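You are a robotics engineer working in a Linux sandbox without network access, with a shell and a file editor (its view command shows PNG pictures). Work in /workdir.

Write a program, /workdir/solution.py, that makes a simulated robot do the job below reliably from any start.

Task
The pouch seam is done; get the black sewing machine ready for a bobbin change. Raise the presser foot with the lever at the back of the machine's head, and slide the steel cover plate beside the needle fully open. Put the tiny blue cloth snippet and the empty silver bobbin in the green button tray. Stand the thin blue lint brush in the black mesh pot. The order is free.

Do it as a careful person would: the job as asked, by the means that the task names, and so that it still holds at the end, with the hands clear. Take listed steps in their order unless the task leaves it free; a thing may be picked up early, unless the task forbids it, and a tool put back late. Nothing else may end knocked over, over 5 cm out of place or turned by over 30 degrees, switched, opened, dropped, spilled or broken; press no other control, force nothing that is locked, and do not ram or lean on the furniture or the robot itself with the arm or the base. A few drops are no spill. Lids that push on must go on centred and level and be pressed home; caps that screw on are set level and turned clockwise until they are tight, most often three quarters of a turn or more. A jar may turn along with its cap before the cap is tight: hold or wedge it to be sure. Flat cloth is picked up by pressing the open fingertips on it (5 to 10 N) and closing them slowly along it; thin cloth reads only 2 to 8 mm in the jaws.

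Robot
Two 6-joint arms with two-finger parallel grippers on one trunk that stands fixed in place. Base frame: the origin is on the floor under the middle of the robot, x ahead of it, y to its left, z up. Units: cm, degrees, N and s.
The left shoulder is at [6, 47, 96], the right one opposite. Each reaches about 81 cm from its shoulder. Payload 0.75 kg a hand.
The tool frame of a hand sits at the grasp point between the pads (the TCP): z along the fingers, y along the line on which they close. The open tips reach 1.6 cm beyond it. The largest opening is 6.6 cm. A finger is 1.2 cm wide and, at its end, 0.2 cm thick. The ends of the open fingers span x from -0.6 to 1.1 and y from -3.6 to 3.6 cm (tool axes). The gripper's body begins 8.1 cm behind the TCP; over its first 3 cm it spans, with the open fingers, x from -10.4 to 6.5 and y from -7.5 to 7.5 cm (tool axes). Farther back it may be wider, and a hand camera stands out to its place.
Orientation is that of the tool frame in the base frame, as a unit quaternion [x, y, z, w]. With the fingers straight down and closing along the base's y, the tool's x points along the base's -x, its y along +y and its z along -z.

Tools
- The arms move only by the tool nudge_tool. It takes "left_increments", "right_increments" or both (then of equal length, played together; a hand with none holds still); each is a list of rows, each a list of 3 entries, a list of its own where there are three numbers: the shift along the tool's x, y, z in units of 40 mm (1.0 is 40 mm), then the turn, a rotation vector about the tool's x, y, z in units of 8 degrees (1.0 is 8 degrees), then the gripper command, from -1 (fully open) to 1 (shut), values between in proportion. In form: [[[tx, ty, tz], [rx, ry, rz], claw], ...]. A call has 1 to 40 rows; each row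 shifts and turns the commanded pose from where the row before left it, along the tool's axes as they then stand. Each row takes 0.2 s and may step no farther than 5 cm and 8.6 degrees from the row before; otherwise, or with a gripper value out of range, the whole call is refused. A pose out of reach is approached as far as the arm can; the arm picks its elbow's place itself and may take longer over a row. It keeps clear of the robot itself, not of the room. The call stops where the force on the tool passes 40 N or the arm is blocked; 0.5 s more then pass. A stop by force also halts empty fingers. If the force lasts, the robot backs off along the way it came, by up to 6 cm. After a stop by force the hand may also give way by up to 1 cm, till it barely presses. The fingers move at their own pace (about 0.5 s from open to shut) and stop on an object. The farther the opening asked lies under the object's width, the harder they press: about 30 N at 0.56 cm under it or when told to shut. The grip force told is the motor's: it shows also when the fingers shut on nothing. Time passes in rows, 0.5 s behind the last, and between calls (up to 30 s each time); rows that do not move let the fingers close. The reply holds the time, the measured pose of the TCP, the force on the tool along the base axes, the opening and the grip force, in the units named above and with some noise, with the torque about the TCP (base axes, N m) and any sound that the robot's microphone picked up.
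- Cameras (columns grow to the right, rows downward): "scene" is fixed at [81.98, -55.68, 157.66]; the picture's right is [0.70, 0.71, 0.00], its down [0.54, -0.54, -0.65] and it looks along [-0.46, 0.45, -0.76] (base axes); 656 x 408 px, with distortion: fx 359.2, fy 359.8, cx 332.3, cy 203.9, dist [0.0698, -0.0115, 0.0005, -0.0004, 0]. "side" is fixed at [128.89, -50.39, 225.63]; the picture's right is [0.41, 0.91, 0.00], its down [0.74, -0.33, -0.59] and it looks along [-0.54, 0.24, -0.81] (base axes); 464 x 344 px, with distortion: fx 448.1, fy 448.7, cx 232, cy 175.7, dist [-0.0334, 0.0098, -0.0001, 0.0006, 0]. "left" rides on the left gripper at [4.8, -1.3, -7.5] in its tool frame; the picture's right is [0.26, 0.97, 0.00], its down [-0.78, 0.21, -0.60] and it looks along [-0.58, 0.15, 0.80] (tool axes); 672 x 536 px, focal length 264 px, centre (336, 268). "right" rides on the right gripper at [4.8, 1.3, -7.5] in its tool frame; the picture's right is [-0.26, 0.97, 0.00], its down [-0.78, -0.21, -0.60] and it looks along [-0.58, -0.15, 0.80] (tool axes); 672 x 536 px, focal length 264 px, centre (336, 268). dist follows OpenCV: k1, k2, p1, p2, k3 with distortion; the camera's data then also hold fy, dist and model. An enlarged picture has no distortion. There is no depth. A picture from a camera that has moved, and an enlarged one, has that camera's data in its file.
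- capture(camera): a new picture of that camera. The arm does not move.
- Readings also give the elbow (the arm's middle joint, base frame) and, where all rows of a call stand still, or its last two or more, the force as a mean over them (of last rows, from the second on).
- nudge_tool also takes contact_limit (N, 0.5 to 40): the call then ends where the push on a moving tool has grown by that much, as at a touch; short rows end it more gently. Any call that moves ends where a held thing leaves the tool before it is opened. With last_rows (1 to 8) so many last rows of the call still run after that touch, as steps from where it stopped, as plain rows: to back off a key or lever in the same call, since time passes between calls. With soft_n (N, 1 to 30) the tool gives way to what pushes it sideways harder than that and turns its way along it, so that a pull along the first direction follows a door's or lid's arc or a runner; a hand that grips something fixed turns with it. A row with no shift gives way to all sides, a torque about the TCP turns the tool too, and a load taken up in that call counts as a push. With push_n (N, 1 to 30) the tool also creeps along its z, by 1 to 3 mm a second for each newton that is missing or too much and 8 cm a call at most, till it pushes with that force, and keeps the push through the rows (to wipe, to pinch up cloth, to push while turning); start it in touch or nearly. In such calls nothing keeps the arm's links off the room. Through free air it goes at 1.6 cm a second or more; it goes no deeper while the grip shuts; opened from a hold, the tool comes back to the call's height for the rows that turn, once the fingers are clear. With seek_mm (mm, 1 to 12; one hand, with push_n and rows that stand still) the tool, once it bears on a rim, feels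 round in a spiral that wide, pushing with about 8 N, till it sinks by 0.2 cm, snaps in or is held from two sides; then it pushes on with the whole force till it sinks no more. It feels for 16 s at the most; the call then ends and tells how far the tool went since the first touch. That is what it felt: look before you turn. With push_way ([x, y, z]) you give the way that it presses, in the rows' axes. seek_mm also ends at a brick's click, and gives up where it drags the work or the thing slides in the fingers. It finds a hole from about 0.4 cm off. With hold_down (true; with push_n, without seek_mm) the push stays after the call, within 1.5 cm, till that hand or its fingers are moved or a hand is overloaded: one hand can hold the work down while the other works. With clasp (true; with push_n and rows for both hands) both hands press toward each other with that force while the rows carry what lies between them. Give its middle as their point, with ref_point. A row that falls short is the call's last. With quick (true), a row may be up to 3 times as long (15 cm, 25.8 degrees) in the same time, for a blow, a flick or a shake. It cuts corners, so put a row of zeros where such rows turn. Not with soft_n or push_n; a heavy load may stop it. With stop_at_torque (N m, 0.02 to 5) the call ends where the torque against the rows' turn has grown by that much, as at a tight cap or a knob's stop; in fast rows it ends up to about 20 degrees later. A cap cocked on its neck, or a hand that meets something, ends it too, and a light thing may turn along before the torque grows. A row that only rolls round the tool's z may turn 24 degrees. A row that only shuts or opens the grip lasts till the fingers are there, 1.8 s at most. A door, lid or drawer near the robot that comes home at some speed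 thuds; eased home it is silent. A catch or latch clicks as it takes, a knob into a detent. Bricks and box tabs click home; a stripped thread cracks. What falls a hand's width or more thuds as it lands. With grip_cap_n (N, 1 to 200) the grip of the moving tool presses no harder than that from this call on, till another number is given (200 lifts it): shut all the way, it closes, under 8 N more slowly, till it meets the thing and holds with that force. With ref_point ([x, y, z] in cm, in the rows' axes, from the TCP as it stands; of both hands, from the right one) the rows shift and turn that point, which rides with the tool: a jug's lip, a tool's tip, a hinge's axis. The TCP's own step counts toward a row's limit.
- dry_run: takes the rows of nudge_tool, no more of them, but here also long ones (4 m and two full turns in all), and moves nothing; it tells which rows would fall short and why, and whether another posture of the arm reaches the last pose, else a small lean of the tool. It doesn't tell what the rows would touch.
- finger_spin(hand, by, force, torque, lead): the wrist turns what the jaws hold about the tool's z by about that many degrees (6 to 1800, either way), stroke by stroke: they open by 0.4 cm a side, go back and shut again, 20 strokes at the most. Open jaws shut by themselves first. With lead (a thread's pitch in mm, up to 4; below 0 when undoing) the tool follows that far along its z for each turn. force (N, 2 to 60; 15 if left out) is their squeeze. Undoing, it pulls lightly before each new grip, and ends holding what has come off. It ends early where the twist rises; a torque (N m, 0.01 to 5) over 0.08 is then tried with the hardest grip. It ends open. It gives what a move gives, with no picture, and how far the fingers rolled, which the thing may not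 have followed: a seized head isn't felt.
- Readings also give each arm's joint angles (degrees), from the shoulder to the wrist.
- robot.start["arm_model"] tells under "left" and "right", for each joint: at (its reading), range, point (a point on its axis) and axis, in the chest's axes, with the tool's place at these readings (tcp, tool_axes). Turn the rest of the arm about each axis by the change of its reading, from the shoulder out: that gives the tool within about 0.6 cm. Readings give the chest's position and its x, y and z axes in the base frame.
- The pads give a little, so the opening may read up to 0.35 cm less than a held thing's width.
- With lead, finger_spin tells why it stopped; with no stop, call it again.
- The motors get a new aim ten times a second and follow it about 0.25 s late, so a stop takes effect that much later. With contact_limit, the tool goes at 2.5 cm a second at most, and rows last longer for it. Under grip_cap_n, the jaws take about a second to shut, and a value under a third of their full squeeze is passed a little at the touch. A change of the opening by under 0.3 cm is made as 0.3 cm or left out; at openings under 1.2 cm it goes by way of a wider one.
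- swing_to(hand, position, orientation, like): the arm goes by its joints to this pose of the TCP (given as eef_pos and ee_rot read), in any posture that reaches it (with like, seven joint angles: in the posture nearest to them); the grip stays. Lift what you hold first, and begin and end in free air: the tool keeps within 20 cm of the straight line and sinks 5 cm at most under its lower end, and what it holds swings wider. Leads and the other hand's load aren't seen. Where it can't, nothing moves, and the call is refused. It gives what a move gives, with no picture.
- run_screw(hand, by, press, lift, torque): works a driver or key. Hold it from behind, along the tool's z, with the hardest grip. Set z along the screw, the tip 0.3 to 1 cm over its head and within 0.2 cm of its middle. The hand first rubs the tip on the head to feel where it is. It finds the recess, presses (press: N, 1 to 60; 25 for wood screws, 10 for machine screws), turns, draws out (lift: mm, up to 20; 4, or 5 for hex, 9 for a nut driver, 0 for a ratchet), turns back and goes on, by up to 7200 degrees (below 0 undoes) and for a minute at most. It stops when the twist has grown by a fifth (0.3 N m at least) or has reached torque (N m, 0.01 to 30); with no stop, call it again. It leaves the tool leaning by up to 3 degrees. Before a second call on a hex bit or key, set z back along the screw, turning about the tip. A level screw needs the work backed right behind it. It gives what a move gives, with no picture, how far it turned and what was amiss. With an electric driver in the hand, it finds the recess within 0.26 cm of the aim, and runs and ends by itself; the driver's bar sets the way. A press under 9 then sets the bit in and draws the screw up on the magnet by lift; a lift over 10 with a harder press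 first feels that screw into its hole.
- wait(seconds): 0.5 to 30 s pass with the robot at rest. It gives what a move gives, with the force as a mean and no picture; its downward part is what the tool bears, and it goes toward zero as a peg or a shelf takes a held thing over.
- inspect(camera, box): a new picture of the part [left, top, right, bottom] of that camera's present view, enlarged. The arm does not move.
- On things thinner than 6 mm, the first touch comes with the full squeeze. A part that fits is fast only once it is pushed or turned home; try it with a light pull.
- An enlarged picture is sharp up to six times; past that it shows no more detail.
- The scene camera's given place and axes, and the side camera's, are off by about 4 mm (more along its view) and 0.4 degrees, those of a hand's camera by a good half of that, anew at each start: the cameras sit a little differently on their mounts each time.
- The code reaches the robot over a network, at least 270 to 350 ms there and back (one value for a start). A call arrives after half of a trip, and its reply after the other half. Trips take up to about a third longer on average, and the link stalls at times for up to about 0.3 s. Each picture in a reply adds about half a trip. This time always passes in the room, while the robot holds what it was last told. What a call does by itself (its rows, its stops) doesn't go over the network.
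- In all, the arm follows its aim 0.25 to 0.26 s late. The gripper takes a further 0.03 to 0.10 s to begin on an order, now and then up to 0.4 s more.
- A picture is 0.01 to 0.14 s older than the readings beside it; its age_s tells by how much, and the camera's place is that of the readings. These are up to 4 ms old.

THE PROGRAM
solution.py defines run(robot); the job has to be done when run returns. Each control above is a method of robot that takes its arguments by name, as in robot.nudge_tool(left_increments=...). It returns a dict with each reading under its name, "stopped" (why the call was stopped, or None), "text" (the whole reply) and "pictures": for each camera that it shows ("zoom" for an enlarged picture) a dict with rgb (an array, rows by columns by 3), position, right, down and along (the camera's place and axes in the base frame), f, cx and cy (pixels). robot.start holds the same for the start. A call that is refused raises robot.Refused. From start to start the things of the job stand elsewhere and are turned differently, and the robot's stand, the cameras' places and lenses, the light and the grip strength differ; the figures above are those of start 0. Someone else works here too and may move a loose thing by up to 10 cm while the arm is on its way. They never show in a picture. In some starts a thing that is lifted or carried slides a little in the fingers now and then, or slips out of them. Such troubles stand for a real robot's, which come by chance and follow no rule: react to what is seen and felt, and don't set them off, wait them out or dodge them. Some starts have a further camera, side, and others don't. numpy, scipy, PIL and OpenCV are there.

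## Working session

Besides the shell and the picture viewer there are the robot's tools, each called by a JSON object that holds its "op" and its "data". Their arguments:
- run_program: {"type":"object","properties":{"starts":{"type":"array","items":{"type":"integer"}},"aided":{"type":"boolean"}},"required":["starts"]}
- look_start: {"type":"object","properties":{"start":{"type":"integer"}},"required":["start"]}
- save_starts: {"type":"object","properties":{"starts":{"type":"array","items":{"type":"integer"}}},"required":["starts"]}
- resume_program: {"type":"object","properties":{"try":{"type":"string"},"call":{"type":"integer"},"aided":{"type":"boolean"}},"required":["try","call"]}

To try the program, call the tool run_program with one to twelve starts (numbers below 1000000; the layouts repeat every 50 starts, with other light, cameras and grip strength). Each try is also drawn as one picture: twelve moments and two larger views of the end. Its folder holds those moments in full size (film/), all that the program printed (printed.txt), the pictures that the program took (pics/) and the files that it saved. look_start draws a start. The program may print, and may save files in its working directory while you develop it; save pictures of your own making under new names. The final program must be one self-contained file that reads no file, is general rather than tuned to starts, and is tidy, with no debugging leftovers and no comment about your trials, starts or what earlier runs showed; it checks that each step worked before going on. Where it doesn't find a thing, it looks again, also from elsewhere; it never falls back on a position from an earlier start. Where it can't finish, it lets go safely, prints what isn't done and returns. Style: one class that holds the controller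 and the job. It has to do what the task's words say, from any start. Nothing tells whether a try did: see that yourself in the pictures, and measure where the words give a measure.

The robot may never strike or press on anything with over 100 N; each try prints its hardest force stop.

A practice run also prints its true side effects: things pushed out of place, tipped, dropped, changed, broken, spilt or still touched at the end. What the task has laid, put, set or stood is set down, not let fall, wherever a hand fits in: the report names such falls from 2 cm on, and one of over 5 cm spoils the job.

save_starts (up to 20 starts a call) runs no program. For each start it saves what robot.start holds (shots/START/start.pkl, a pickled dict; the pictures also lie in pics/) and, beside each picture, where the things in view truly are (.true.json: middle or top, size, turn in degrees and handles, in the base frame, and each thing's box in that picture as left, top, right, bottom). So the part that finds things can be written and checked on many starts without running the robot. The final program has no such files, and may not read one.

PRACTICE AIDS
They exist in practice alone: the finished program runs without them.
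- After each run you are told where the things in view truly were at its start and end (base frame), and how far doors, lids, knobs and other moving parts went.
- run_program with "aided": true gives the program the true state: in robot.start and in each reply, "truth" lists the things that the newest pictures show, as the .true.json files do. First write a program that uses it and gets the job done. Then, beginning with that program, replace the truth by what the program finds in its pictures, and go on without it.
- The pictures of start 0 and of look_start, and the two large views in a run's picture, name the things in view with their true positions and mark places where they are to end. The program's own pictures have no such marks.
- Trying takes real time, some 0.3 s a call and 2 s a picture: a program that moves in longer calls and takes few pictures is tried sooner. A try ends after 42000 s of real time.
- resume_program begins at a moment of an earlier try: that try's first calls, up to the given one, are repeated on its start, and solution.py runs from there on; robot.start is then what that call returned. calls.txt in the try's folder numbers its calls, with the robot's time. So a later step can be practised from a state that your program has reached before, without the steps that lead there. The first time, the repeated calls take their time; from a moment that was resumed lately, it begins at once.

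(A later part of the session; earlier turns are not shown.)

```bash
cd /workdir && ls && wc -l src/*.py && cat src/0_head.py src/a_core.py
```

```text
__pycache__
build.sh
camerr.py
dev.py
devjob.py
devsol.py
ed.py
job.py
mont.py
pics
rect.py
reg.py
runs
shots
show.py
solution.py
src
start0
summ.py
t1.py
t2.py
t3.py
t4.py
t5.py
t6.py
t7.py
t8.py
t9.py
td.py
tf.py
tl.py
tp.py
v
   91 src/0_head.py
  202 src/a_core.py
  236 src/b_view.py
  257 src/c_find.py
  132 src/d_plan.py
  100 src/e_look.py
  406 src/f_job.py
 1424 total
"""Gets the sewing machine ready for a bobbin change and tidies the table leaf beside it."""

import itertools
import math
from functools import partial
from types import SimpleNamespace

import cv2
import numpy as np
from scipy.optimize import least_squares
from scipy.spatial.transform import Rotation

STEPS = {"foot": "raise the presser foot", "plate": "slide the cover plate open", "snippet": "put the snippet in the tray",
         "bobbin": "put the empty bobbin in the tray", "brush": "stand the lint brush in the pot"}

# Lengths are in cm, angles in degrees.
TOP = 75.8
WORK_AREA = np.array([[22.0, -48.0], [76.0, 46.0]])
FULL_OPENING = 6.6

# The things of the job.
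TRAY_SIDE, TRAY_HEIGHT, BUTTON_TOP = 10.0, 2.6, TOP + 0.8
POT_RADIUS, POT_HEIGHT, POT_FLOOR = 4.0, 9.8, TOP + 0.4
BOBBIN_RADIUS, BOBBIN_HEIGHT = 1.0, 1.2
BRUSH_LENGTH, HANDLE_LENGTH, BRUSH_HEIGHT = 15.0, 11.3, 0.8

# The machine, from the middle of its shut cover plate: x across the bed, y toward the hand wheel.
BED_TOP = 76.0
BED_OUTLINE = [(-7.5 - 3.2j, -3.3 - 3.2j), (3.3 - 3.2j, 7.7 - 3.2j), (-8.8 - 2j, -8.8 + 12j), (9.05 - 2j, 9.05 + 20j)]
PLATE_OUTLINE = [(-3 - 3.15j, 3 - 3.15j), (-3.1 - 3j, -3.1 + 3j), (3.1 - 3j, 3.1 + 3j), (-3 + 3.2j, 3 + 3.2j)]
LEVER_PIVOT, LEVER_PADDLE, LEVER_SWING = np.array([-3.5, 4.7, 87.2]), np.array([-5.7, 4.7, 82.6]), 80.0
PLATE_LENGTH, PLATE_TRAVEL = 6.35, 5.2
LEAF_MIDDLE, LEAF_HALF = np.array([3.0, -31.0]), np.array([17.8, 22.3])

# For each thing to carry: the jaws' opening to take it, and the widths that they read on it.
OPENING = {"bobbin": 3.4, "snippet": 2.2, "brush": 3.0}
HELD_WIDTH = {"bobbin": (0.9, 2.5), "snippet": (0.05, 1.0), "brush": (0.45, 1.9)}
RETREAT = 7.0

# Upright shapes to keep clear of: middle, half sides, rounding, top, and whether hollow.
SHAPES = {
    "machine": [((0, 6), (3.5, 3.8), 0, 96.5, False), ((-1.9, 2.4), (1.4, 1.3), 0, 87.6, False),
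                ((-6, 4.7), (3, 0.6), 0, 89.3, False), ((0, 24), (5, 16), 0, 100, False)],
    "tray": [((0, 0), (4.1, 4.1), 1.0, TOP + TRAY_HEIGHT, True)],
    "pot": [((0, 0), (0, 0), POT_RADIUS, TOP + POT_HEIGHT, True)],
    "brush": [((0, 0), (BRUSH_LENGTH / 2, 0.7), 0, TOP + BRUSH_HEIGHT, False)],
    "filled pot": [((0, 0), (0, 0), 6.0, POT_FLOOR + BRUSH_LENGTH, False)],
    "snippet": [((0, 0), (1.2, 0), 0.4, TOP + 0.4, False)],
    "bobbin": [((0, 0), (0, 0), BOBBIN_RADIUS, TOP + BOBBIN_HEIGHT, False)],
    "wound bobbin": [((0, 0), (0, 0), BOBBIN_RADIUS, TOP + BOBBIN_HEIGHT, False)],
}

# Farther than this from shoulder to wrist, an arm is too stretched to move and feel well.
LONGEST_SPAN = 58.0

# Stances of the hands, high over the table: place, heading and lean.
WAYPOINT = {"left": ([24, 22, 110], -50), "right": ([32, -28, 106], 30)}
PARKED = {"left": ([12, 72, 112], 76), "right": ([24, -50, 110], -10)}
OUTLOOKS = {
    "left": [([32, 8, 106], -50), ([32, 8, 106], 30), ([38, 0, 100], -50, 25), ([30, -2, 98], 0, 40),
             ([36, -2, 97], -10, 10), ([26, 6, 100], 10, 40), ([28, 18, 106], -70, -5)],
    "right": [([32, -24, 104], 20), ([38, -18, 96], -30), ([38, -18, 96], 115), ([50, -14, 96], 35, 30),
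              ([44, -28, 96], 90, 35), ([42, -22, 96], -60, 30), ([36, -10, 104], 55, -10)],
}
SWEEP = [([x, y, 96], heading, 20) for x, y, heading in (
    (34, -32, 0), (46, -36, 10), (50, -22, 30), (34, -16, 20), (34, -6, 60), (48, -8, 45), (44, -20, -50), (44, -28, 100))]

# In the tool frame: the middle of the fingers' pads, and the middle and half width of their ends.
PAD, TIP, TIP_HALF = np.array([0.25, 0.0, 0.8]), np.array([0.25, 0.0, 1.6]), 0.63

# How far each joint stays behind its command, for its friction.
FRICTION_LAG = np.array([0.13, 1.05, 0.55, 0.1, 0.35, 0.15])

# Expected size of an arm's errors: six joint offsets, three sags, then turn and shift of the
# hand camera on its mount, and of the map against the base.
ERROR_SPREAD = np.array([2, 2, 2, 4, 4, 4] + [0.6] * 3 + [0.25] * 6 + [0.35] * 3 + [0.7] * 3)


class BobbinChange:
    def __init__(self, robot):
        self.robot = robot
        self.reading = robot.start
        self.arms = {hand: self.make_arm(hand) for hand in ("left", "right")}
        self.left, self.right = self.arms["left"], self.arms["right"]
        self.grid = self.make_grid(WORK_AREA[0] - 4, WORK_AREA[1] + 4, 0.1)
        self.map_detail = self.map_valid = None
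        self.things = {}
        self.held = None
        self.tray_spots = []
        self.pot_filled = False

    # ------------------------------------------------------------ geometry

    @staticmethod
    def pose(place, axes=None):
        matrix = np.eye(4)
        matrix[:3, 3] = place
        if axes is not None:
            matrix[:3, :3] = axes
        return matrix

    @staticmethod
    def turn(axis, degrees):
        i, j = {"x": (1, 2), "y": (2, 0), "z": (0, 1)}[axis]
        c, s = math.cos(math.radians(degrees)), math.sin(math.radians(degrees))
        matrix = np.eye(3)
        matrix[i, i], matrix[i, j], matrix[j, i], matrix[j, j] = c, -s, s, c
        return matrix

    @staticmethod
    def carry(pose, points):
        return np.asarray(points, float) @ pose[:3, :3].T + pose[:3, 3]

    @staticmethod
    def heading(vector):
        return math.degrees(math.atan2(vector[1], vector[0]))

    def shifted(self, pose, shift):
        return self.pose(pose[:3, 3] + shift, pose[:3, :3])

    def between(self, start, goal, share):
        spin = Rotation.from_matrix(start[:3, :3].T @ goal[:3, :3]).as_rotvec()
        return self.pose(start[:3, 3] + share * (goal - start)[:3, 3],
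                         start[:3, :3] @ Rotation.from_rotvec(share * spin).as_matrix())

    @staticmethod
    def gap(start, goal):
        """Distance and angle between two poses."""
        cosine = (np.sum(start[:3, :3] * goal[:3, :3]) - 1) / 2
        return np.linalg.norm((goal - start)[:3, 3]), math.degrees(math.acos(np.clip(cosine, -1, 1)))

    def pointing(self, heading, lean=0.0, roll=0.0):
        """Tool axes: fingers leaning from straight down toward a heading, rolled about their own line."""
        return self.turn("z", heading) @ self.turn("y", 180 - lean) @ self.turn("z", roll)

    # ---------------------------------------------------------- kinematics

    def make_arm(self, hand):
        start = self.robot.start
        model = start["arm_model"][hand]
        point = np.array(model["point"])
        upper = point[3] - point[1]
        tool = self.pose(np.add(start["chest position"], model["tcp"]), np.array(model["tool_axes"]).T)
        return SimpleNamespace(
            name=hand, side=np.sign(model["axis"][0][2]),
            shoulder=point[1] + start["chest position"],
            upper=np.linalg.norm(upper), fore=np.linalg.norm(point[5] - point[3]),
            palm=np.linalg.norm(model["tcp"] - point[5]),
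            crank=math.degrees(math.atan2(math.hypot(*upper[:2]), upper[2])) - model["at"][1],
            limits=np.delete(model["range"], 2, axis=0),
            mount=np.linalg.inv(tool) @ self.stated_pose(start["pictures"][hand]),
            errors=np.zeros(len(ERROR_SPREAD)), fixes=[], lag=FRICTION_LAG.copy(), lead=np.zeros(6),
            opening=min(start[hand + "_gripper_width"], FULL_OPENING))

    def links(self, arm, joints):
        """Elbow, wrist and tool pose at these joint angles."""
        waist, shoulder, elbow, twist, pitch, roll = joints
        base = self.turn("z", arm.side * waist)
        bend = arm.shoulder + arm.upper * (base @ self.turn("y", shoulder + arm.crank))[:, 2]
        fore = base @ self.turn("y", shoulder + elbow)
        wrist = bend + arm.fore * fore[:, 2]
        axes = fore @ self.turn("z", arm.side * twist) @ self.turn("y", pitch) @ self.turn("z", arm.side * roll)
        return bend, wrist, self.pose(wrist + arm.palm * axes[:, 2], axes)

    def joints(self, arm, pose):
        """Joint angles for a tool pose, elbow up and wrist bent forward."""
        way = pose[:3, 3] - arm.palm * pose[:3, 2] - arm.shoulder
        span = min(np.linalg.norm(way), arm.upper + arm.fore - 1e-6)
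        inner = [math.degrees(math.acos(min(1.0, (a * a + span * span - b * b) / (2 * a * span))))
                 for a, b in ((arm.upper, arm.fore), (arm.fore, arm.upper))]
        slope = math.degrees(math.atan2(math.hypot(*way[:2]), way[2]))
        waist, shoulder = self.heading(way), slope - inner[0] - arm.crank
        rest = (self.turn("z", waist) @ self.turn("y", slope + inner[1])).T @ pose[:3, :3]
        return np.array([arm.side * waist, shoulder, slope + inner[1] - shoulder,
                         arm.side * self.heading(rest[:2, 2]),
                         math.degrees(math.acos(np.clip(rest[2, 2], -1, 1))),
                         arm.side * self.heading([-rest[2, 0], rest[2, 1]])])

    def joint_errors(self, arm, joints, errors):
        """Offsets of the joints, and their sag under the arm's weight."""
        _, shoulder, elbow, twist, pitch, _ = np.radians(joints)
        wrist = np.sin(shoulder + elbow) * np.cos(pitch) + np.cos(shoulder + elbow) * np.sin(pitch) * np.cos(twist)
        fore = np.sin(shoulder + elbow) + wrist / 3
        upper = np.sin(shoulder + math.radians(arm.crank)) + fore
        return errors[:6] + [0, errors[6] * upper / 2, errors[7] * fore, 0, errors[8] * wrist, 0]

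    def small_pose(self, six):
        return self.pose(six[3:], Rotation.from_rotvec(six[:3], degrees=True).as_matrix())

    def map_offset(self, errors):
        middle = self.pose([*WORK_AREA.mean(axis=0), TOP])
        return middle @ self.small_pose(errors[15:21]) @ np.linalg.inv(middle)

    def true_pose(self, arm, read, errors=None):
        """Where the tool lies on the map when the motors read this pose."""
        errors = arm.errors if errors is None else errors
        joints = self.joints(arm, read)
        return self.map_offset(errors) @ self.links(arm, joints + self.joint_errors(arm, joints, errors))[2]

    def motor_joints(self, arm, pose):
        """Motor angles that bring the tool to this pose on the map."""
        joints = self.joints(arm, np.linalg.inv(self.map_offset(arm.errors)) @ pose)
        return joints - self.joint_errors(arm, joints, arm.errors)

    def read_pose(self, arm):
        return self.pose(self.reading[arm.name + "_eef_pos"],
                         Rotation.from_quat(self.reading[arm.name + "_ee_rot"]).as_matrix())

    def where(self, arm):
        return self.true_pose(arm, self.read_pose(arm))

    def width(self, arm):
        return self.reading[arm.name + "_gripper_width"]

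    # -------------------------------------------------------------- motion

    def rows(self, arm, path):
        """Rows that lead the commanded pose through a list of poses, from the first on."""
        rows, claw = [], self.claw(arm.opening)
        for here, goal in zip(path, path[1:]):
            shift = goal[:3, 3] - here[:3, 3]
            spin = Rotation.from_matrix(here[:3, :3].T @ goal[:3, :3]).as_rotvec(degrees=True)
            count = max(1, math.ceil(np.linalg.norm(shift) / 4.8), math.ceil(np.linalg.norm(spin) / 8.3))
            for i in range(count):
                axes = here[:3, :3] @ Rotation.from_rotvec(spin * i / count, degrees=True).as_matrix()
                rows.append([(axes.T @ shift / count / 4).tolist(), (spin / count / 8).tolist(), claw])
        return rows

    @staticmethod
    def claw(opening):
        return float(np.clip(1 - 2 * opening / FULL_OPENING, -1, 1))

    def send(self, arm, rows, **options):
        """Plays rows; False if the robot stopped them."""
        for first in range(0, len(rows), 40):
            self.reading = self.robot.nudge_tool(**{arm.name + "_increments": rows[first:first + 40]}, **options)
            if self.reading["stopped"]:
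                arm.lead[:] = 0
                return False
        return True

    def follow(self, arm, postures, **options):
        """Moves through motor postures, each joint's command running ahead by the lag of its friction."""
        postures = [self.joints(arm, self.read_pose(arm)), *postures]
        leads = [arm.lead]
        for before, after in zip(postures, postures[1:]):
            leads.append(np.clip(leads[-1] + (after - before) / 0.06, -1, 1))
        path = [self.links(arm, posture + lead * arm.lag)[2] for posture, lead in zip(postures, leads)]
        arm.lead = leads[-1]
        if not self.send(arm, self.rows(arm, path), **options):
            return False
        if not options:
            short = postures[-1] - self.joints(arm, self.read_pose(arm))
            learned = arm.lag + 0.08 * (leads[-1] - leads[0]) * np.clip(short + 0.15 * arm.lag * -leads[-1], -1, 1)
            arm.lag = np.clip(learned, 0.3 * FRICTION_LAG, 1.6 * FRICTION_LAG)
        return True

    def glide(self, arm, *poses, step=1.5, **options):
        """Moves in straight lines through poses on the map, this far in each row."""
        postures, here = [], self.where(arm)
        for goal in poses:
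            count = max(1, math.ceil(np.divide(self.gap(here, goal), (step, 7)).max()))
            postures += [self.motor_joints(arm, self.between(here, goal, (i + 1) / count)) for i in range(count)]
            here = goal
        return self.follow(arm, postures, **options)

    def settle(self, arm, pose, within=0.12, step=1.0, tries=5):
        """Moves to a pose, and corrects what friction and sag leave; False if it was stopped or stays far off."""
        for _ in range(tries):
            if self.distance(arm, pose) < within:
                break
            if not self.glide(arm, pose, step=step):
                return False
        return self.distance(arm, pose) < within + 0.6

    def distance(self, arm, pose):
        return self.gap(self.where(arm), pose)[0]

    def swing(self, arm, *poses):
        """Moves through poses on the map, evenly in the joints."""
        here, postures = self.joints(arm, self.read_pose(arm)), []
        for goal in (self.motor_joints(arm, pose) for pose in poses):
            way = np.linalg.norm(self.links(arm, goal)[2][:3, 3] - self.links(arm, here)[2][:3, 3])
            count = max(1, math.ceil(np.abs(goal - here).max() / 6), math.ceil(way / 3))
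            postures += list(np.linspace(here, goal, count + 1)[1:])
            here = goal
        return self.follow(arm, postures)

    def jaws(self, arm, *openings, **options):
        """Takes the fingers through these openings, a row for each, and gives the width that they end at."""
        arm.opening = openings[-1]
        self.send(arm, [[[0, 0, 0], [0, 0, 0], self.claw(opening)] for opening in openings], **options)
        return self.width(arm)
```

```bash
cd /workdir && cat devjob.py tl.py td.py ed.py build.sh
```

```text
import sys,pickle,time,copy
from job import *
import builtins,os
def print(*a):
    if '/runs/' in os.getcwd() or not os.getcwd().endswith('workdir'):builtins.print(*a,file=open('dbg.txt','a'))
    else:builtins.print(*a)
np.set_printoptions(precision=2,suppress=True,linewidth=200)
class Tap:
    def __init__(s,robot,j):s._r=robot;s._j=j
    def __getattr__(s,n):
        f=getattr(s._r,n)
        if n not in('capture','inspect'):return f
        def g(**k):
            r=f(**k);s._j.truth=r.get('truth');return r
        return g
class Dev(BobbinChange):
    def __init__(s,robot):
        s.log=[];s.moves=[];s.tag='';s.truth=None;super().__init__(Tap(robot,s))
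    def shoot(s,camera,box=None):
        v=super().shoot(camera,box);v.tag=s.tag;v.truth=s.truth;v.held=s.held and s.held.name;v.reading={k:x for k,x in s.reading.items() if k not in('pictures','text','truth')}
        if s.tag!='tile':s.log.append(v)
        return v
    def mosaic(s,*a,**k):
        t=s.tag;s.tag='tile';v=super().mosaic(*a,**k);s.tag=t;v.tag='mosaic';v.truth=s.truth;v.held=None;v.reading={k:x for k,x in s.reading.items() if k not in('pictures','text','truth')};s.log.append(v);return v
    def align_finely(s,*a):
        c,sh=super().align_finely(*a);s.share=sh;return c,sh
    def locate(s,v):
        t=time.time();arm=s.arms[v.camera];a=s.true_pose(arm,v.read);ok=super().locate(v);b=s.true_pose(arm,v.read)
        if not ok or (len(arm.fixes)>5 and np.linalg.norm(b[:3,3]-a[:3,3])>.25):print('  locate',v.camera,len(arm.fixes),ok,round(s.share,2),'moved',b[:3,3]-a[:3,3],round(np.degrees(Rotation.from_matrix(a[:3,:3].T@b[:3,:3]).magnitude()),2))
        return ok
    def send(s,arm,rows,**k):
        slim=lambda:{k:x for k,x in s.reading.items() if k not in('pictures','text','truth','arm_model')}
        r0=slim();ok=super().send(arm,rows,**k);s.moves.append((arm.name,rows,k,r0,slim(),s.tag))
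        if not ok:print('  STOP',s.reading['stopped'][:150])
        return ok
    def say(s,arm,t=''):
        l=s.reading;h=arm.name;print(t,'t',l['clock'],'p',s.where(arm)[:3,3],'F',l[h+'_force'],'w',l[h+'_gripper_width'],l[h+'_finger_force'],'q',np.delete(np.round(l[h+'_joint angles']),2),l.get('sound',''))
    def debug(s,*a):
        print(*[np.round(x,2) if isinstance(x,(float,np.floating)) else x for x in a])
    def zoom_at(s,camera,P,z):
        v=s.plain_view(camera);u=s.project(v,np.array(P,float));size=np.array(v.rgb.shape[1::-1]);t=size/z
        c=np.clip(u-t/2,0,size-t);return s.shoot(camera,[*c,*(c+t)])
    def save(s):
        st=dict(s.robot.start)
        d={k:v for k,v in s.__dict__.items() if k not in('robot','map_detail','map_valid')}
        pickle.dump(dict(d,start=st),open('log.pkl','wb'))
def load(run):
    d=pickle.load(open(f'/workdir/runs/{run}/log.pkl','rb'));j=Dev(SimpleNamespace(start=d['start']));j.__dict__.update(d);return j
"""truth timeline: tl.py run name"""
from td import *
j=load(sys.argv[1]);last=None
for v in j.log:
    for t in getattr(v,'truth',0) or []:
        if sys.argv[2] in t['name'] and t['name'] in('cloth snippet','empty bobbin','lint brush','pen pot','button tray'):
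            k=(t['centre'],t.get('lies_open'),t.get('tilt'))
            if k!=last:print(j.log.index(v),v.camera,v.reading['clock'],*k,v.held,'w',v.reading['right_gripper_width'])
            last=k
from devjob import *
import json,glob
RUNS=['005_start3','005_start8','006_start1','006_start5','006_start6','006_start10','006_start18']
def truth(s):
    T={}
    for f in glob.glob(f'/workdir/shots/{s}/pics/*.true.json'):
        for t in json.load(open(f))['things']: T[t['name']]=t
    return T
def get(r):
    j=load(r);vs=[v for v in j.log if v.tag in('mosaic','cal')]
    for v in vs:
        if v.read is not None:v.pose=j.camera_pose(j.arms[v.camera],v.read)
    return j,vs,truth(int(r.split('start')[1]))
def edit(p,*pairs):
    p='/workdir/src/'+p;s=open(p).read()
    for a,b in pairs:
        if isinstance(a,tuple):
            i=s.index(a[0]);a=s[i:s.index(a[1],i)] if a[1] else s[i:]
        assert s.count(a)==1,(p,a,s.count(a))
        s=s.replace(a,b)
    open(p,'w').write(s)
cd /workdir; cat src/*.py > job.py
```

```bash
cd /workdir && cat src/b_view.py src/c_find.py
```

```text
    # ------------------------------------------------------------ pictures

    def stated_pose(self, picture):
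        left, _, right = np.linalg.svd(np.array([picture["right"], picture["down"], picture["along"]]).T)
        return self.pose(picture["position"], left @ right)

    def camera_pose(self, arm, read, errors=None):
        errors = arm.errors if errors is None else errors
        return self.true_pose(arm, read, errors) @ arm.mount @ self.small_pose(errors[9:15])

    def make_view(self, camera, picture):
        """A picture with its lens and its pose on the map."""
        lens = np.array([[picture["f"], 0, picture["cx"] - 0.5],
                         [0, picture.get("fy", picture["f"]), picture["cy"] - 0.5], [0, 0, 1]])
        view = SimpleNamespace(camera=camera, rgb=np.ascontiguousarray(picture["rgb"], np.uint8), lens=lens,
                               pose=self.stated_pose(picture), read=None)
        if camera in self.arms:
            arm = self.arms[camera]
            view.read = view.pose @ np.linalg.inv(arm.mount)
            view.pose = self.camera_pose(arm, view.read)
        return view

    def shoot(self, camera, box=None):
        if box is None:
            return self.make_view(camera, self.robot.capture(camera=camera)["pictures"][camera])
        reply = self.robot.inspect(camera=camera, box=[int(round(edge)) for edge in box])
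        return self.make_view(camera, reply["pictures"]["zoom"])

    def plain_view(self, camera):
        """The whole field of a camera as it stands now, without a new picture."""
        view = self.make_view(camera, self.robot.start["pictures"][camera])
        if camera in self.arms:
            view.pose = self.camera_pose(self.arms[camera], self.read_pose(self.arms[camera]))
        return view

    def project(self, view, points):
        local = self.carry(np.linalg.inv(view.pose), points) @ view.lens.T
        return local[..., :2] / np.maximum(local[..., 2:], 1e-3)

    def ground(self, view, pixels, height, pose=None):
        """Where the rays through these pixels meet a level plane."""
        pose = view.pose if pose is None else pose
        rays = np.c_[pixels, np.ones(len(pixels))] @ (pose[:3, :3] @ np.linalg.inv(view.lens)).T
        return pose[:2, 3] + rays[:, :2] * (height - pose[2, 3]) / np.minimum(rays[:, 2:], -1e-3)

    @staticmethod
    def make_grid(low, high, cell):
        """A level raster: its rows run along x, its columns along y."""
        low = np.array(low, float)
        rows, columns = np.ceil((np.array(high) - low) / cell).astype(int) + 1
        return SimpleNamespace(low=low, cell=cell, shape=(rows, columns),
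                               x=low[0] + cell * np.arange(rows)[:, None],
                               y=low[1] + cell * np.arange(columns)[None, :])

    def flatten(self, view, image, grid, height):
        """An image of a view as seen straight from above, true for things at this height."""
        cells = np.array([[0, grid.cell, grid.low[0]], [grid.cell, 0, grid.low[1]], [0, 0, height], [0, 0, 1]])
        warp = view.lens @ (np.linalg.inv(view.pose) @ cells)[:3]
        flat = cv2.warpPerspective(image, warp, grid.shape[::-1], flags=cv2.INTER_LINEAR | cv2.WARP_INVERSE_MAP)
        depth = warp[2, 0] * np.arange(grid.shape[1]) + warp[2, 1] * np.arange(grid.shape[0])[:, None] + warp[2, 2]
        flat[depth < 1] = 0
        return flat

    def covered(self, view, grid, height):
        inside = np.zeros(view.rgb.shape[:2], np.float32)
        inside[2:-2, 2:-2] = 1
        return self.flatten(view, inside, grid, height) > 0.99

    def mosaic(self, camera, zoom=3.5):
        """One sharp view of the work area, joined from enlargements of a fixed camera."""
        plain = self.plain_view(camera)
        size = np.array(plain.rgb.shape[1::-1])
        area = self.make_grid(*WORK_AREA, 2.0)
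        spots = np.stack(np.broadcast_arrays(area.x, area.y, TOP), axis=-1).reshape(-1, 3)
        pixels = self.project(plain, spots)
        pixels = pixels[((pixels > 0) & (pixels < size)).all(axis=1)]
        low, high = np.maximum(pixels.min(axis=0) - 8, 0), np.minimum(pixels.max(axis=0) + 8, size)
        tile = size / zoom
        counts = np.ceil((high - low) / (tile - 10)).astype(int)
        lens = np.array([[zoom, 0, -zoom * low[0]], [0, zoom, -zoom * low[1]], [0, 0, 1]]) @ plain.lens
        canvas = np.zeros((*np.ceil(zoom * (high - low)[::-1]).astype(int), 3), np.uint8)
        for index in np.ndindex(*counts):
            corner = np.minimum(low + (tile - 10) * index, size - tile)
            if not ((pixels > corner + 5) & (pixels < corner + tile - 5)).all(axis=1).any():
                continue
            part = self.shoot(camera, [*corner, *(corner + tile)])
            warp = lens @ np.linalg.inv(part.lens)
            inside = cv2.warpPerspective(np.full(part.rgb.shape[:2], 255, np.uint8), warp, canvas.shape[1::-1]) == 255
            canvas[inside] = cv2.warpPerspective(part.rgb, warp, canvas.shape[1::-1])[inside]
        return SimpleNamespace(camera=camera, rgb=canvas, lens=lens, pose=plain.pose, read=None)

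    # ------------------------------------------------- locating the hands

    @staticmethod
    def logs(rgb, blur=1.0):
        return np.log(cv2.GaussianBlur(rgb.astype(np.float32), (0, 0), blur) + 4).transpose(2, 0, 1)

    def woodiness(self, rgb):
        red, green, blue = self.logs(rgb)
        return (red - blue > 0.25) & (red - green > 0.1) & (red > 3.7)

    def goldness(self, rgb):
        red, green, blue = self.logs(rgb)
        return (green - blue > 0.4) & (red - green < 0.2) & (red - green > -0.1) & (green > 4.3)

    def grain(self, view, grid):
        """The fine pattern of the table's wood and the machine's bed, and where it is valid."""
        rgb = self.flatten(view, cv2.GaussianBlur(view.rgb, (0, 0), 0.6), grid, TOP)
        valid = cv2.erode(self.woodiness(rgb).astype(np.uint8), np.ones((5, 5)))
        valid |= cv2.dilate(self.goldness(rgb).astype(np.uint8), np.ones((7, 7)))
        valid = (valid > 0) & self.covered(view, grid, TOP)
        if view.read is not None:
            x, y, z = view.pose[:3, 3]
            valid &= np.hypot(grid.x - x, grid.y - y) < 2.0 * (z - TOP) + 4
        weight = valid.astype(np.float32)

        def mean(image, spread):
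            return cv2.GaussianBlur(image * weight, (0, 0), spread) / (cv2.GaussianBlur(weight, (0, 0), spread) + 1e-4)

        light = np.log(rgb.mean(axis=2, dtype=np.float32) + 5)
        detail = (mean(light, 1) - mean(light, 6)) * weight
        return detail / np.sqrt(mean(detail * detail, 6) + 0.008 ** 2), valid

    def match_patches(self, view, half, reach, most):
        """Correlation of patches of a hand's view with the map: their pixels, places and surfaces."""
        size = np.array(view.rgb.shape[1::-1])
        rim = self.ground(view, size * np.array([[0, 0], [1, 0], [1, 1], [0, 1]]), TOP)
        span = 2.0 * (view.pose[2, 3] - TOP) + 4
        limits = np.array([np.maximum(rim.min(axis=0), view.pose[:2, 3] - span),
                           np.minimum(rim.max(axis=0), view.pose[:2, 3] + span)])
        first, last = np.clip(np.rint((limits - self.grid.low) / self.grid.cell), 0, self.grid.shape).astype(int)
        if (last - first).min() < 4 * half:
            return None
        grid = self.make_grid(*(self.grid.low + np.array([first, last - 2]) * self.grid.cell), self.grid.cell)
        detail, valid = self.grain(view, grid)
        window = (2 * half + 1,) * 2
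        known = self.map_valid[first[0]:, first[1]:][:grid.shape[0], :grid.shape[1]]
        full = np.minimum(cv2.blur(valid.astype(np.float32), window), cv2.blur(known.astype(np.float32), window))
        full = full[half:-half, half:-half] > 0.45
        stride = max(half // 2, int(math.sqrt(full.sum() / most)))
        cells = np.argwhere(full[::stride, ::stride]) * stride
        if len(cells) < 12:
            return None
        padded, wide = np.pad(self.map_detail, reach), 2 * (half + reach) + 1
        surfaces = [cv2.matchTemplate(padded[first[0] + r:, first[1] + c:][:wide, :wide],
                                      detail[r:r + window[0], c:c + window[0]], cv2.TM_CCORR_NORMED)
                    for r, c in cells]
        places = grid.low + (cells + half) * grid.cell
        return self.project(view, np.c_[places, np.full(len(places), TOP)]), places, np.nan_to_num(surfaces)

    def align_roughly(self, view, centre, spread):
        """Searches widely for the camera pose at which most patches fit the map."""
        reach = 60
        found = self.match_patches(view, 18, reach, 150)
        if found is None:
            return
        pixels, places, surfaces = found
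        surfaces = np.array([cv2.dilate(np.maximum(surface, 0), np.ones((5, 5))) ** 2 for surface in surfaces])
        rays = np.c_[pixels, np.ones(len(pixels))] @ (view.pose[:3, :3] @ np.linalg.inv(view.lens)).T
        random, best = np.random.default_rng(0), np.zeros((1, 6))
        for count, scale in ((20000, 1), (4000, 0.3), (3000, 0.2), (3000, 0.12), (2000, 0.07)):
            tries = best[random.integers(len(best), size=count)] + random.normal(size=(count, 6)) * spread * scale
            turns = Rotation.from_rotvec(tries[:, :3], degrees=True).as_matrix()
            eyes = centre + turns @ (view.pose[:3, 3] - centre) + tries[:, 3:]
            ways = turns @ rays.T
            hits = eyes[:, :2, None] + ways[:, :2] * (TOP - eyes[:, 2, None, None]) / np.minimum(ways[:, 2:], -1e-3)
            cells = np.clip(np.rint((hits - places.T) / self.grid.cell) + reach, 0, 2 * reach).astype(int)
            votes = surfaces[np.arange(len(places)), cells[:, 0], cells[:, 1]].mean(axis=1)
            best = tries[np.argsort(-votes)[:100]]
        view.pose = self.pose(centre) @ self.small_pose(best[0]) @ self.pose(-centre) @ view.pose

    def align_finely(self, view, centre, reach):
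        """Fits the camera pose to the patches' peaks; gives its covariance and the share that agree."""
        found = self.match_patches(view, 16, reach, 300)
        if found is None:
            return None, 0.0
        pairs = []
        for pixel, place, surface in zip(*found):
            i, j = np.unravel_index(surface.argmax(), surface.shape)
            if surface[i, j] < 0.4 or min(i, j) == 0 or max(i, j) == 2 * reach:
                continue
            s = surface[i - 1:i + 2, j - 1:j + 2].astype(float)
            cross = (s[0, 2] + s[2, 0] - s[2, 2] - s[0, 0]) / 4
            curve = np.array([[2 * s[1, 1] - s[2, 1] - s[0, 1], cross], [cross, 2 * s[1, 1] - s[1, 2] - s[1, 0]]])
            sharp, ways = np.linalg.eigh(curve)
            if sharp[0] > 1e-6:
                rest = np.clip(np.linalg.solve(curve, [s[2, 1] - s[0, 1], s[1, 2] - s[1, 0]]) / 2, -1, 1)
                pairs.append((pixel, place + (rest + [i - reach, j - reach]) * self.grid.cell,
                              (ways * np.sqrt(sharp / (1.05 - s[1, 1]))).T))
        if len(pairs) < 12:
            return None, 0.0
        pixels, places, weights = map(np.array, zip(*pairs))

        def moved(six):
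            return self.pose(centre) @ self.small_pose(six) @ self.pose(-centre) @ view.pose

        def misfit(six):
            miss = (self.ground(view, pixels, TOP, moved(six)) - places) / self.grid.cell
            return np.r_[2 * np.einsum("nij,nj->ni", weights, miss).ravel(), six / [10, 10, 10, 3, 3, 3]]

        fit = least_squares(misfit, np.zeros(6), loss="cauchy")
        view.pose = moved(fit.x)
        agree = np.linalg.norm(fit.fun[:-6].reshape(-1, 2), axis=1) < 1.5
        return np.linalg.pinv(fit.jac.T @ fit.jac), agree.sum() / len(found[0])

    def locate(self, view):
        """Finds a hand's view on the map and refits that arm's errors; False if it doesn't match."""
        arm = self.arms[view.camera]
        guess, centre = self.camera_pose(arm, view.read), self.true_pose(arm, view.read)[:3, 3]
        spread = np.array([3.0, 3.0, 3.0, 0.6, 0.6, 0.6]) / (1 + len(arm.fixes) / 2)
        for twist in (0, 6, -6) if len(arm.fixes) < 2 else (0,):
            view.pose = self.pose(centre) @ self.small_pose(np.array([0, 0, twist, 0, 0, 0])) @ self.pose(-centre) @ guess
            for _ in range(2 if not arm.fixes else 1 if len(arm.fixes) < 5 else 0):
                self.align_roughly(view, centre, spread)
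            for reach in (10, 5, 4):
                covariance, share = self.align_finely(view, centre, reach)
            if share > 0.35:
                noise = 9 * covariance + np.diag([0.12, 0.12, 0.12, 0.06, 0.06, 0.06]) ** 2
                arm.fixes.append((view.read, view.pose, centre, np.linalg.inv(np.linalg.cholesky(noise))))
                self.fit_errors(arm)
                break
        view.pose = self.camera_pose(arm, view.read)
        return share > 0.35

    def fit_errors(self, arm):
        def misfit(errors):
            parts = [errors / ERROR_SPREAD]
            for read, seen, centre, weight in arm.fixes:
                miss = seen @ np.linalg.inv(self.camera_pose(arm, read, errors))
                spin = Rotation.from_matrix(miss[:3, :3]).as_rotvec(degrees=True)
                parts.append(weight @ np.r_[spin, self.carry(miss, centre) - centre])
            return np.concatenate(parts)

        arm.errors = least_squares(misfit, arm.errors, loss="soft_l1", f_scale=1.5, x_scale=ERROR_SPREAD,
                                   ftol=1e-4, max_nfev=25).x


    # ------------------------------------------------------ finding things

    def edges(self, view, grid, height):
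        """Directions of the edges at this height, as doubled angles; a clear edge has length one."""
        flat = cv2.GaussianBlur(np.log(self.flatten(view, view.rgb, grid, height) + np.float32(10)), (0, 0), 0.8)
        field = ((cv2.Sobel(flat, -1, 0, 1) + 1j * cv2.Sobel(flat, -1, 1, 0)) ** 2).sum(axis=2)
        return field / (np.abs(field) + 0.6) * cv2.erode(self.covered(view, grid, height).astype(np.uint8), np.ones((7, 7)))

    @staticmethod
    def outline_fit(field, grid, *lines):
        """For every cell, how well edges follow these lines (complex points) drawn round it."""
        half = int(max(np.abs(line).max() for line in lines) / grid.cell) + 2
        kernel = np.zeros((2 * half + 1,) * 2, np.complex64)
        for line in lines:
            cells = np.rint(line / grid.cell) + half * (1 + 1j)
            np.add.at(kernel, (cells.real.astype(int), cells.imag.astype(int)), -np.exp(2j * np.angle(np.gradient(line))))
        kernel /= sum(map(len, lines))
        return sum(cv2.filter2D(part(field).astype(np.float32), -1, part(kernel), borderType=cv2.BORDER_CONSTANT)
                   for part in (np.real, np.imag))

    @staticmethod
    def circle(radius):
        return radius * np.exp(2j * np.pi * np.arange(360) / 360)

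    @staticmethod
    def peaks(score, grid, least, apart):
        """Places where a score stands out, the best first."""
        tops = np.argwhere((score > least) & (score >= cv2.dilate(score, np.ones((int(apart / grid.cell) | 1,) * 2))))
        return [(grid.low + cell * grid.cell, score[tuple(cell)])
                for cell in sorted(tops, key=lambda cell: -score[tuple(cell)])]

    def colours(self, view, points):
        """Logarithms of the colours at which a view shows these points."""
        pixels = self.project(view, points).reshape(1, -1, 2).astype(np.float32)
        return np.log(cv2.remap(view.rgb, pixels, None, cv2.INTER_LINEAR)[0] + 4.0)

    def ring(self, view, place, radius, height):
        line = self.circle(radius)[::5]
        return self.colours(view, np.c_[place[0] + line.real, place[1] + line.imag, np.full(len(line), height)])

    @staticmethod
    def patches(mask, grid):
        """Place, direction and size of each patch of a mask."""
        found = []
        for contour in cv2.findContours(mask.astype(np.uint8), cv2.RETR_EXTERNAL, cv2.CHAIN_APPROX_NONE)[0]:
            middle, sides, angle = cv2.minAreaRect(contour[:, 0, ::-1].copy())
            found.append(SimpleNamespace(
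                place=grid.low + np.array(middle) * grid.cell, yaw=angle + 90 * (sides[1] > sides[0]),
                length=(max(sides) + 1) * grid.cell, breadth=(min(sides) + 1) * grid.cell,
                area=(cv2.contourArea(contour) + len(contour) / 2) * grid.cell ** 2))
        return sorted(found, key=lambda patch: -patch.area)

    def footprint(self, view, grid, mask, height):
        """A mask of a view as seen from above, for things at this height over the table."""
        flat = self.flatten(view, mask.astype(np.float32), grid, TOP + height) > 0.5
        return cv2.morphologyEx(flat.astype(np.uint8), cv2.MORPH_CLOSE, np.ones((3, 3)))

    def inside(self, place, name, half_sides):
        """Whether a place lies within a rectangle round a known thing."""
        if name not in self.things:
            return False
        thing = self.things[name]
        return bool((np.abs((place - thing.place) @ self.turn("z", thing.yaw)[:2, :2]) < half_sides).all())

    def frame(self, thing, height=0.0):
        return self.pose([*thing.place, height], self.turn("z", thing.yaw))

    def turned_fit(self, field, grid, outline, yaws):
        """The place and turn at which an outline of straight pieces fits the edges best."""
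        lines = [np.linspace(start, end, int(abs(end - start) * 10)) for start, end in outline]
        best = SimpleNamespace(score=0.0)
        for yaw in yaws:
            score = self.outline_fit(field, grid, *(line * np.exp(1j * math.radians(yaw)) for line in lines))
            if score.max() > best.score:
                cell = np.array(np.unravel_index(score.argmax(), score.shape))
                best = SimpleNamespace(place=grid.low + cell * grid.cell, yaw=yaw, score=score.max())
        return best

    def see_machine(self, views):
        """The middle of the shut cover plate, from the outline of the machine's bed."""
        grid = self.make_grid(*WORK_AREA, 0.1)
        field = sum(self.edges(view, grid, BED_TOP) for view in views)
        field /= np.maximum(sum(self.covered(view, grid, BED_TOP) for view in views), 1)
        machine = self.turned_fit(field, grid, BED_OUTLINE + PLATE_OUTLINE, range(-10, 11))
        return machine if machine.score > 0.28 else None

    def see_plate(self, view):
        """How far the cover plate stands open, from the edges across its track; None if they don't show."""
        cell = 0.05
        across, along = np.linspace(-2.7, 2.7, 19), np.arange(4.0, -9.5, -cell)
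        track = self.carry(self.frame(self.things["machine"]), [[x, y, BED_TOP] for x in across for y in along])
        colours = cv2.GaussianBlur(self.colours(view, track).reshape(len(across), len(along), 3), (7, 1), 1.2)
        steps = np.quantile(np.linalg.norm(np.gradient(colours, axis=1), axis=2), 0.35, axis=0)
        edge = steps / (steps + 0.06)
        length = round(PLATE_LENGTH / cell)
        score, travel = max(
            (edge[seam] + edge[seam + gap] + edge[seam + gap + length] - 2 * edge[seam + gap:][8:length - 8].max(), gap * cell)
            for seam in range(9, 24) for gap in range(round(PLATE_TRAVEL / cell) + 6))
        self.debug("plate", score, travel)
        return travel if score > 1.0 else None

    def see_tray(self, view, grid):
        red, green, blue = self.logs(view.rgb)
        teal = (green - red > 0.25) & (blue - red > 0.1) & (green - blue > -0.15) & (green > 3.0)
        sides = [((half - 4j) * 1j ** k, (half + 4j) * 1j ** k) for half in (TRAY_SIDE / 2, TRAY_SIDE / 2 - 0.25)
                 for k in range(4)]
        for patch in self.patches(self.footprint(view, grid, teal, TRAY_HEIGHT / 2), grid)[:2]:
            if patch.area > 12 and patch.breadth > 3:
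                near = self.make_grid(patch.place - 10, patch.place + 10, 0.1)
                field = sum(self.edges(view, near, TOP + height) / 2
                            * cv2.dilate(self.footprint(view, near, teal, height), np.ones((5, 5)))
                            for height in (0.5, TRAY_HEIGHT))
                tray = self.turned_fit(field, near, sides, range(0, 90, 3))
                if tray.score > 0.1:
                    return tray
        return None

    def see_pot(self, view, grid):
        rim = self.outline_fit(self.edges(view, grid, TOP + POT_HEIGHT), grid,
                               self.circle(POT_RADIUS), self.circle(POT_RADIUS - 0.3))
        foot = self.outline_fit(self.edges(view, grid, TOP + 0.3), grid, self.circle(POT_RADIUS))
        for place, score in self.peaks((rim + foot) / 2, grid, 0.33, 4):
            return SimpleNamespace(place=place, yaw=0.0, score=score)
        return None

    def blueness(self, rgb):
        red, green, blue = self.logs(rgb, 0.7)
        return (blue - red > 0.45) & (blue - green > 0.25) & (blue > 3.4)

    def see_brush(self, view, grid):
        """The brush by its blue handle; its yaw points to the bristles."""
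        blue = self.footprint(view, grid, self.blueness(view.rgb), BRUSH_HEIGHT / 2)
        thick = cv2.morphologyEx(blue, cv2.MORPH_OPEN, cv2.getStructuringElement(cv2.MORPH_ELLIPSE, (9, 9)))
        for handle in self.patches(thick, grid):
            if abs(handle.length - HANDLE_LENGTH) > 0.9 or handle.breadth > 2.2 or self.behind_pot(view, handle.place):
                continue
            ends = []
            for yaw in (handle.yaw, handle.yaw + 180):
                way = self.turn("z", yaw)[:2, 0]
                ferrule, bristles = (
                    self.ring(view, handle.place + (HANDLE_LENGTH / 2 + beyond) * way, 0.3, TOP + 0.7).mean(axis=0)
                    for beyond in (0.8, 2.6))
                likeness = min(ferrule.mean() - bristles.mean(), 1) - np.ptp(ferrule) - np.ptp(bristles)
                ends.append(SimpleNamespace(place=handle.place + (BRUSH_LENGTH - HANDLE_LENGTH) / 2 * way, yaw=yaw,
                                            score=likeness))
            if abs(ends[0].score - ends[1].score) > 0.4:
                return max(ends, key=lambda end: end.score)
        return None

    def on_wood(self, view, place, radius):
        red, green, blue = self.ring(view, place, radius, TOP).T
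        return ((red - blue > 0.08) & (red > green)).mean() > 0.45

    def see_snippet(self, view, grid):
        blue = self.footprint(view, grid, self.blueness(view.rgb), 0.2)
        if "brush" in self.things:
            half = np.array([[1, 1], [1, -1], [-1, -1], [-1, 1]]) * [BRUSH_LENGTH / 2 + 0.4, 0.95]
            corners = self.carry(self.frame(self.things["brush"]), np.c_[half, np.zeros(4)])[:, :2]
            cv2.fillConvexPoly(blue, np.rint((corners - grid.low) / grid.cell)[:, ::-1].astype(np.int32), 0)
        for patch in self.patches(blue, grid):
            if (patch.length < 4.2 and patch.breadth > 0.45 and 0.4 < patch.area < 3.6
                    and not self.inside(patch.place, "tray", TRAY_SIDE / 2) and self.on_wood(view, patch.place, 2.2)
                    and not self.behind_pot(view, patch.place)):
                return patch
        return None

    def behind_pot(self, view, place):
        """Whether the brush that stands in the pot may be what a view shows at a place."""
        if not self.pot_filled:
            return False
        ray = np.linspace([*place, TOP], view.pose[:3, 3], 200)
        ray = ray[ray[:, 2] < POT_FLOOR + BRUSH_LENGTH]
        reach = np.maximum(POT_RADIUS, 0.6 * (ray[:, 2] - TOP))
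        return bool((np.linalg.norm(ray[:, :2] - self.things["pot"].place, axis=1) < reach).any())

    def flanges(self, view, grid, height, least):
        """Places of discs with a hole in the middle, as big as a bobbin's."""
        field = self.edges(view, grid, height)
        score = np.minimum(self.outline_fit(field, grid, self.circle(BOBBIN_RADIUS)),
                           self.outline_fit(field, grid, self.circle(0.28)))
        return self.peaks(score, grid, least, 3.4)

    def see_bobbins(self, view, grid):
        """Bobbins on the table, each with the share of its side that shows thread; None if seen from straight above."""
        found = []
        for place, score in self.flanges(view, grid, TOP + BOBBIN_HEIGHT, 0.58):
            if self.inside(place, "tray", TRAY_SIDE / 2) or self.inside(place - [0, 15], "machine", [13, 19]):
                continue
            way = view.pose[:3, 3] - [*place, TOP]
            red, green, blue = self.colours(view, [
                [*(place + 0.8 * self.turn("z", self.heading(way) + aside)[:2, 0]), TOP + height]
                for aside in range(-50, 51, 10) for height in (0.2, 0.35, 0.5, 0.65)]).T
            thread = ((red - green > 0.25) & (blue - green > 0.05)).mean()
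            slanted = np.hypot(*way[:2]) > 0.4 * way[2]
            found.append(SimpleNamespace(place=place, yaw=0.0, score=score,
                                         thread=thread if slanted or thread > 0.2 else None))
        return found

    def in_tray(self, name, before):
        """Whether the newest view of the tray shows the bobbin, or blue cloth that an earlier one lacks."""
        tray = self.things["tray"]
        grid, old_grid = (self.make_grid(seen.place - 7, seen.place + 7, 0.1) for seen in (tray, before))
        if name == "bobbin":
            places = [place for height in (0.6, 1.2) for place, _ in self.flanges(tray.view, grid, BUTTON_TOP + height, 0.55)]
        else:
            blue, old = (self.footprint(view, cells, self.blueness(view.rgb), BUTTON_TOP - TOP)[:140, :140]
                         for view, cells in ((tray.view, grid), (before.view, old_grid)))
            places = [patch.place for patch in self.patches(blue > cv2.dilate(old, np.ones((7, 7))), grid) if patch.area > 0.2]
        return any(self.inside(place, "tray", TRAY_SIDE / 2 - 0.4) for place in places)

    def in_pot(self, views):
        """Whether the views agree on a blue handle that rises from the pot's floor to its rim."""
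        disc = np.array([cell for cell in itertools.product(np.arange(-3.6, 3.7, 0.4), repeat=2) if math.hypot(*cell) < 3.7])
        rise = np.linspace(0.1, 0.95, 10)[:, None, None, None]
        places = self.things["pot"].place + (1 - rise) * disc[:, None] + rise * disc[None]
        lines = np.concatenate([places, np.broadcast_to(POT_FLOOR + rise * 8.5, places[..., :1].shape)], axis=-1)
        shares = []
        for view in views:
            slack = int(view.lens[0, 0] / np.linalg.norm(view.pose[:3, 3] - lines[5, 0, 0])) | 1
            blue = cv2.dilate(self.blueness(view.rgb).astype(np.uint8), np.ones((slack, slack)))
            pixels = self.project(view, lines).reshape(len(rise) * len(disc), -1, 2).astype(np.float32)
            shares.append(cv2.remap(blue, pixels, None, cv2.INTER_NEAREST).reshape(len(rise), -1).mean(axis=0))
        self.debug("in pot", [share.max() for share in shares], np.min(shares, axis=0).max())
        return np.min(shares, axis=0).max() >= 0.6

    def note(self, view):
        """Takes in the loose things that a view shows, and gives their names."""
        if view is None:
            return set()
        front = self.things["machine"].place[1] + 9
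        grid, seen = self.make_grid(WORK_AREA[0], [WORK_AREA[1, 0], front], 0.1), set()

        def record(name, thing):
            if thing is not None:
                seen.add(name)
                thing.view, known = view, self.things.get(name)
                if known is None or view.read is not None or np.linalg.norm(thing.place - known.place) > 1.2:
                    self.things[name] = thing

        record("tray", self.see_tray(view, grid))
        record("pot", self.see_pot(view, grid))
        if self.held is not None:
            return seen
        record("brush", self.see_brush(view, grid))
        record("snippet", self.see_snippet(view, grid))
        bobbins = self.see_bobbins(view, grid)
        for bobbin in bobbins:
            if (bobbin.thread or 0) > 0.2:
                record("wound bobbin", bobbin)
                if self.inside(bobbin.place, "bobbin", 1.3):
                    del self.things["bobbin"]
        empty = [bobbin for bobbin in bobbins
                 if (bobbin.thread or 0) <= 0.2 and not self.inside(bobbin.place, "wound bobbin", 1.3)]
        record("bobbin", min(empty, default=None, key=lambda bobbin: (
            not self.inside(bobbin.place, "bobbin", 1.3), bobbin.thread is None)))
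        return seen
```

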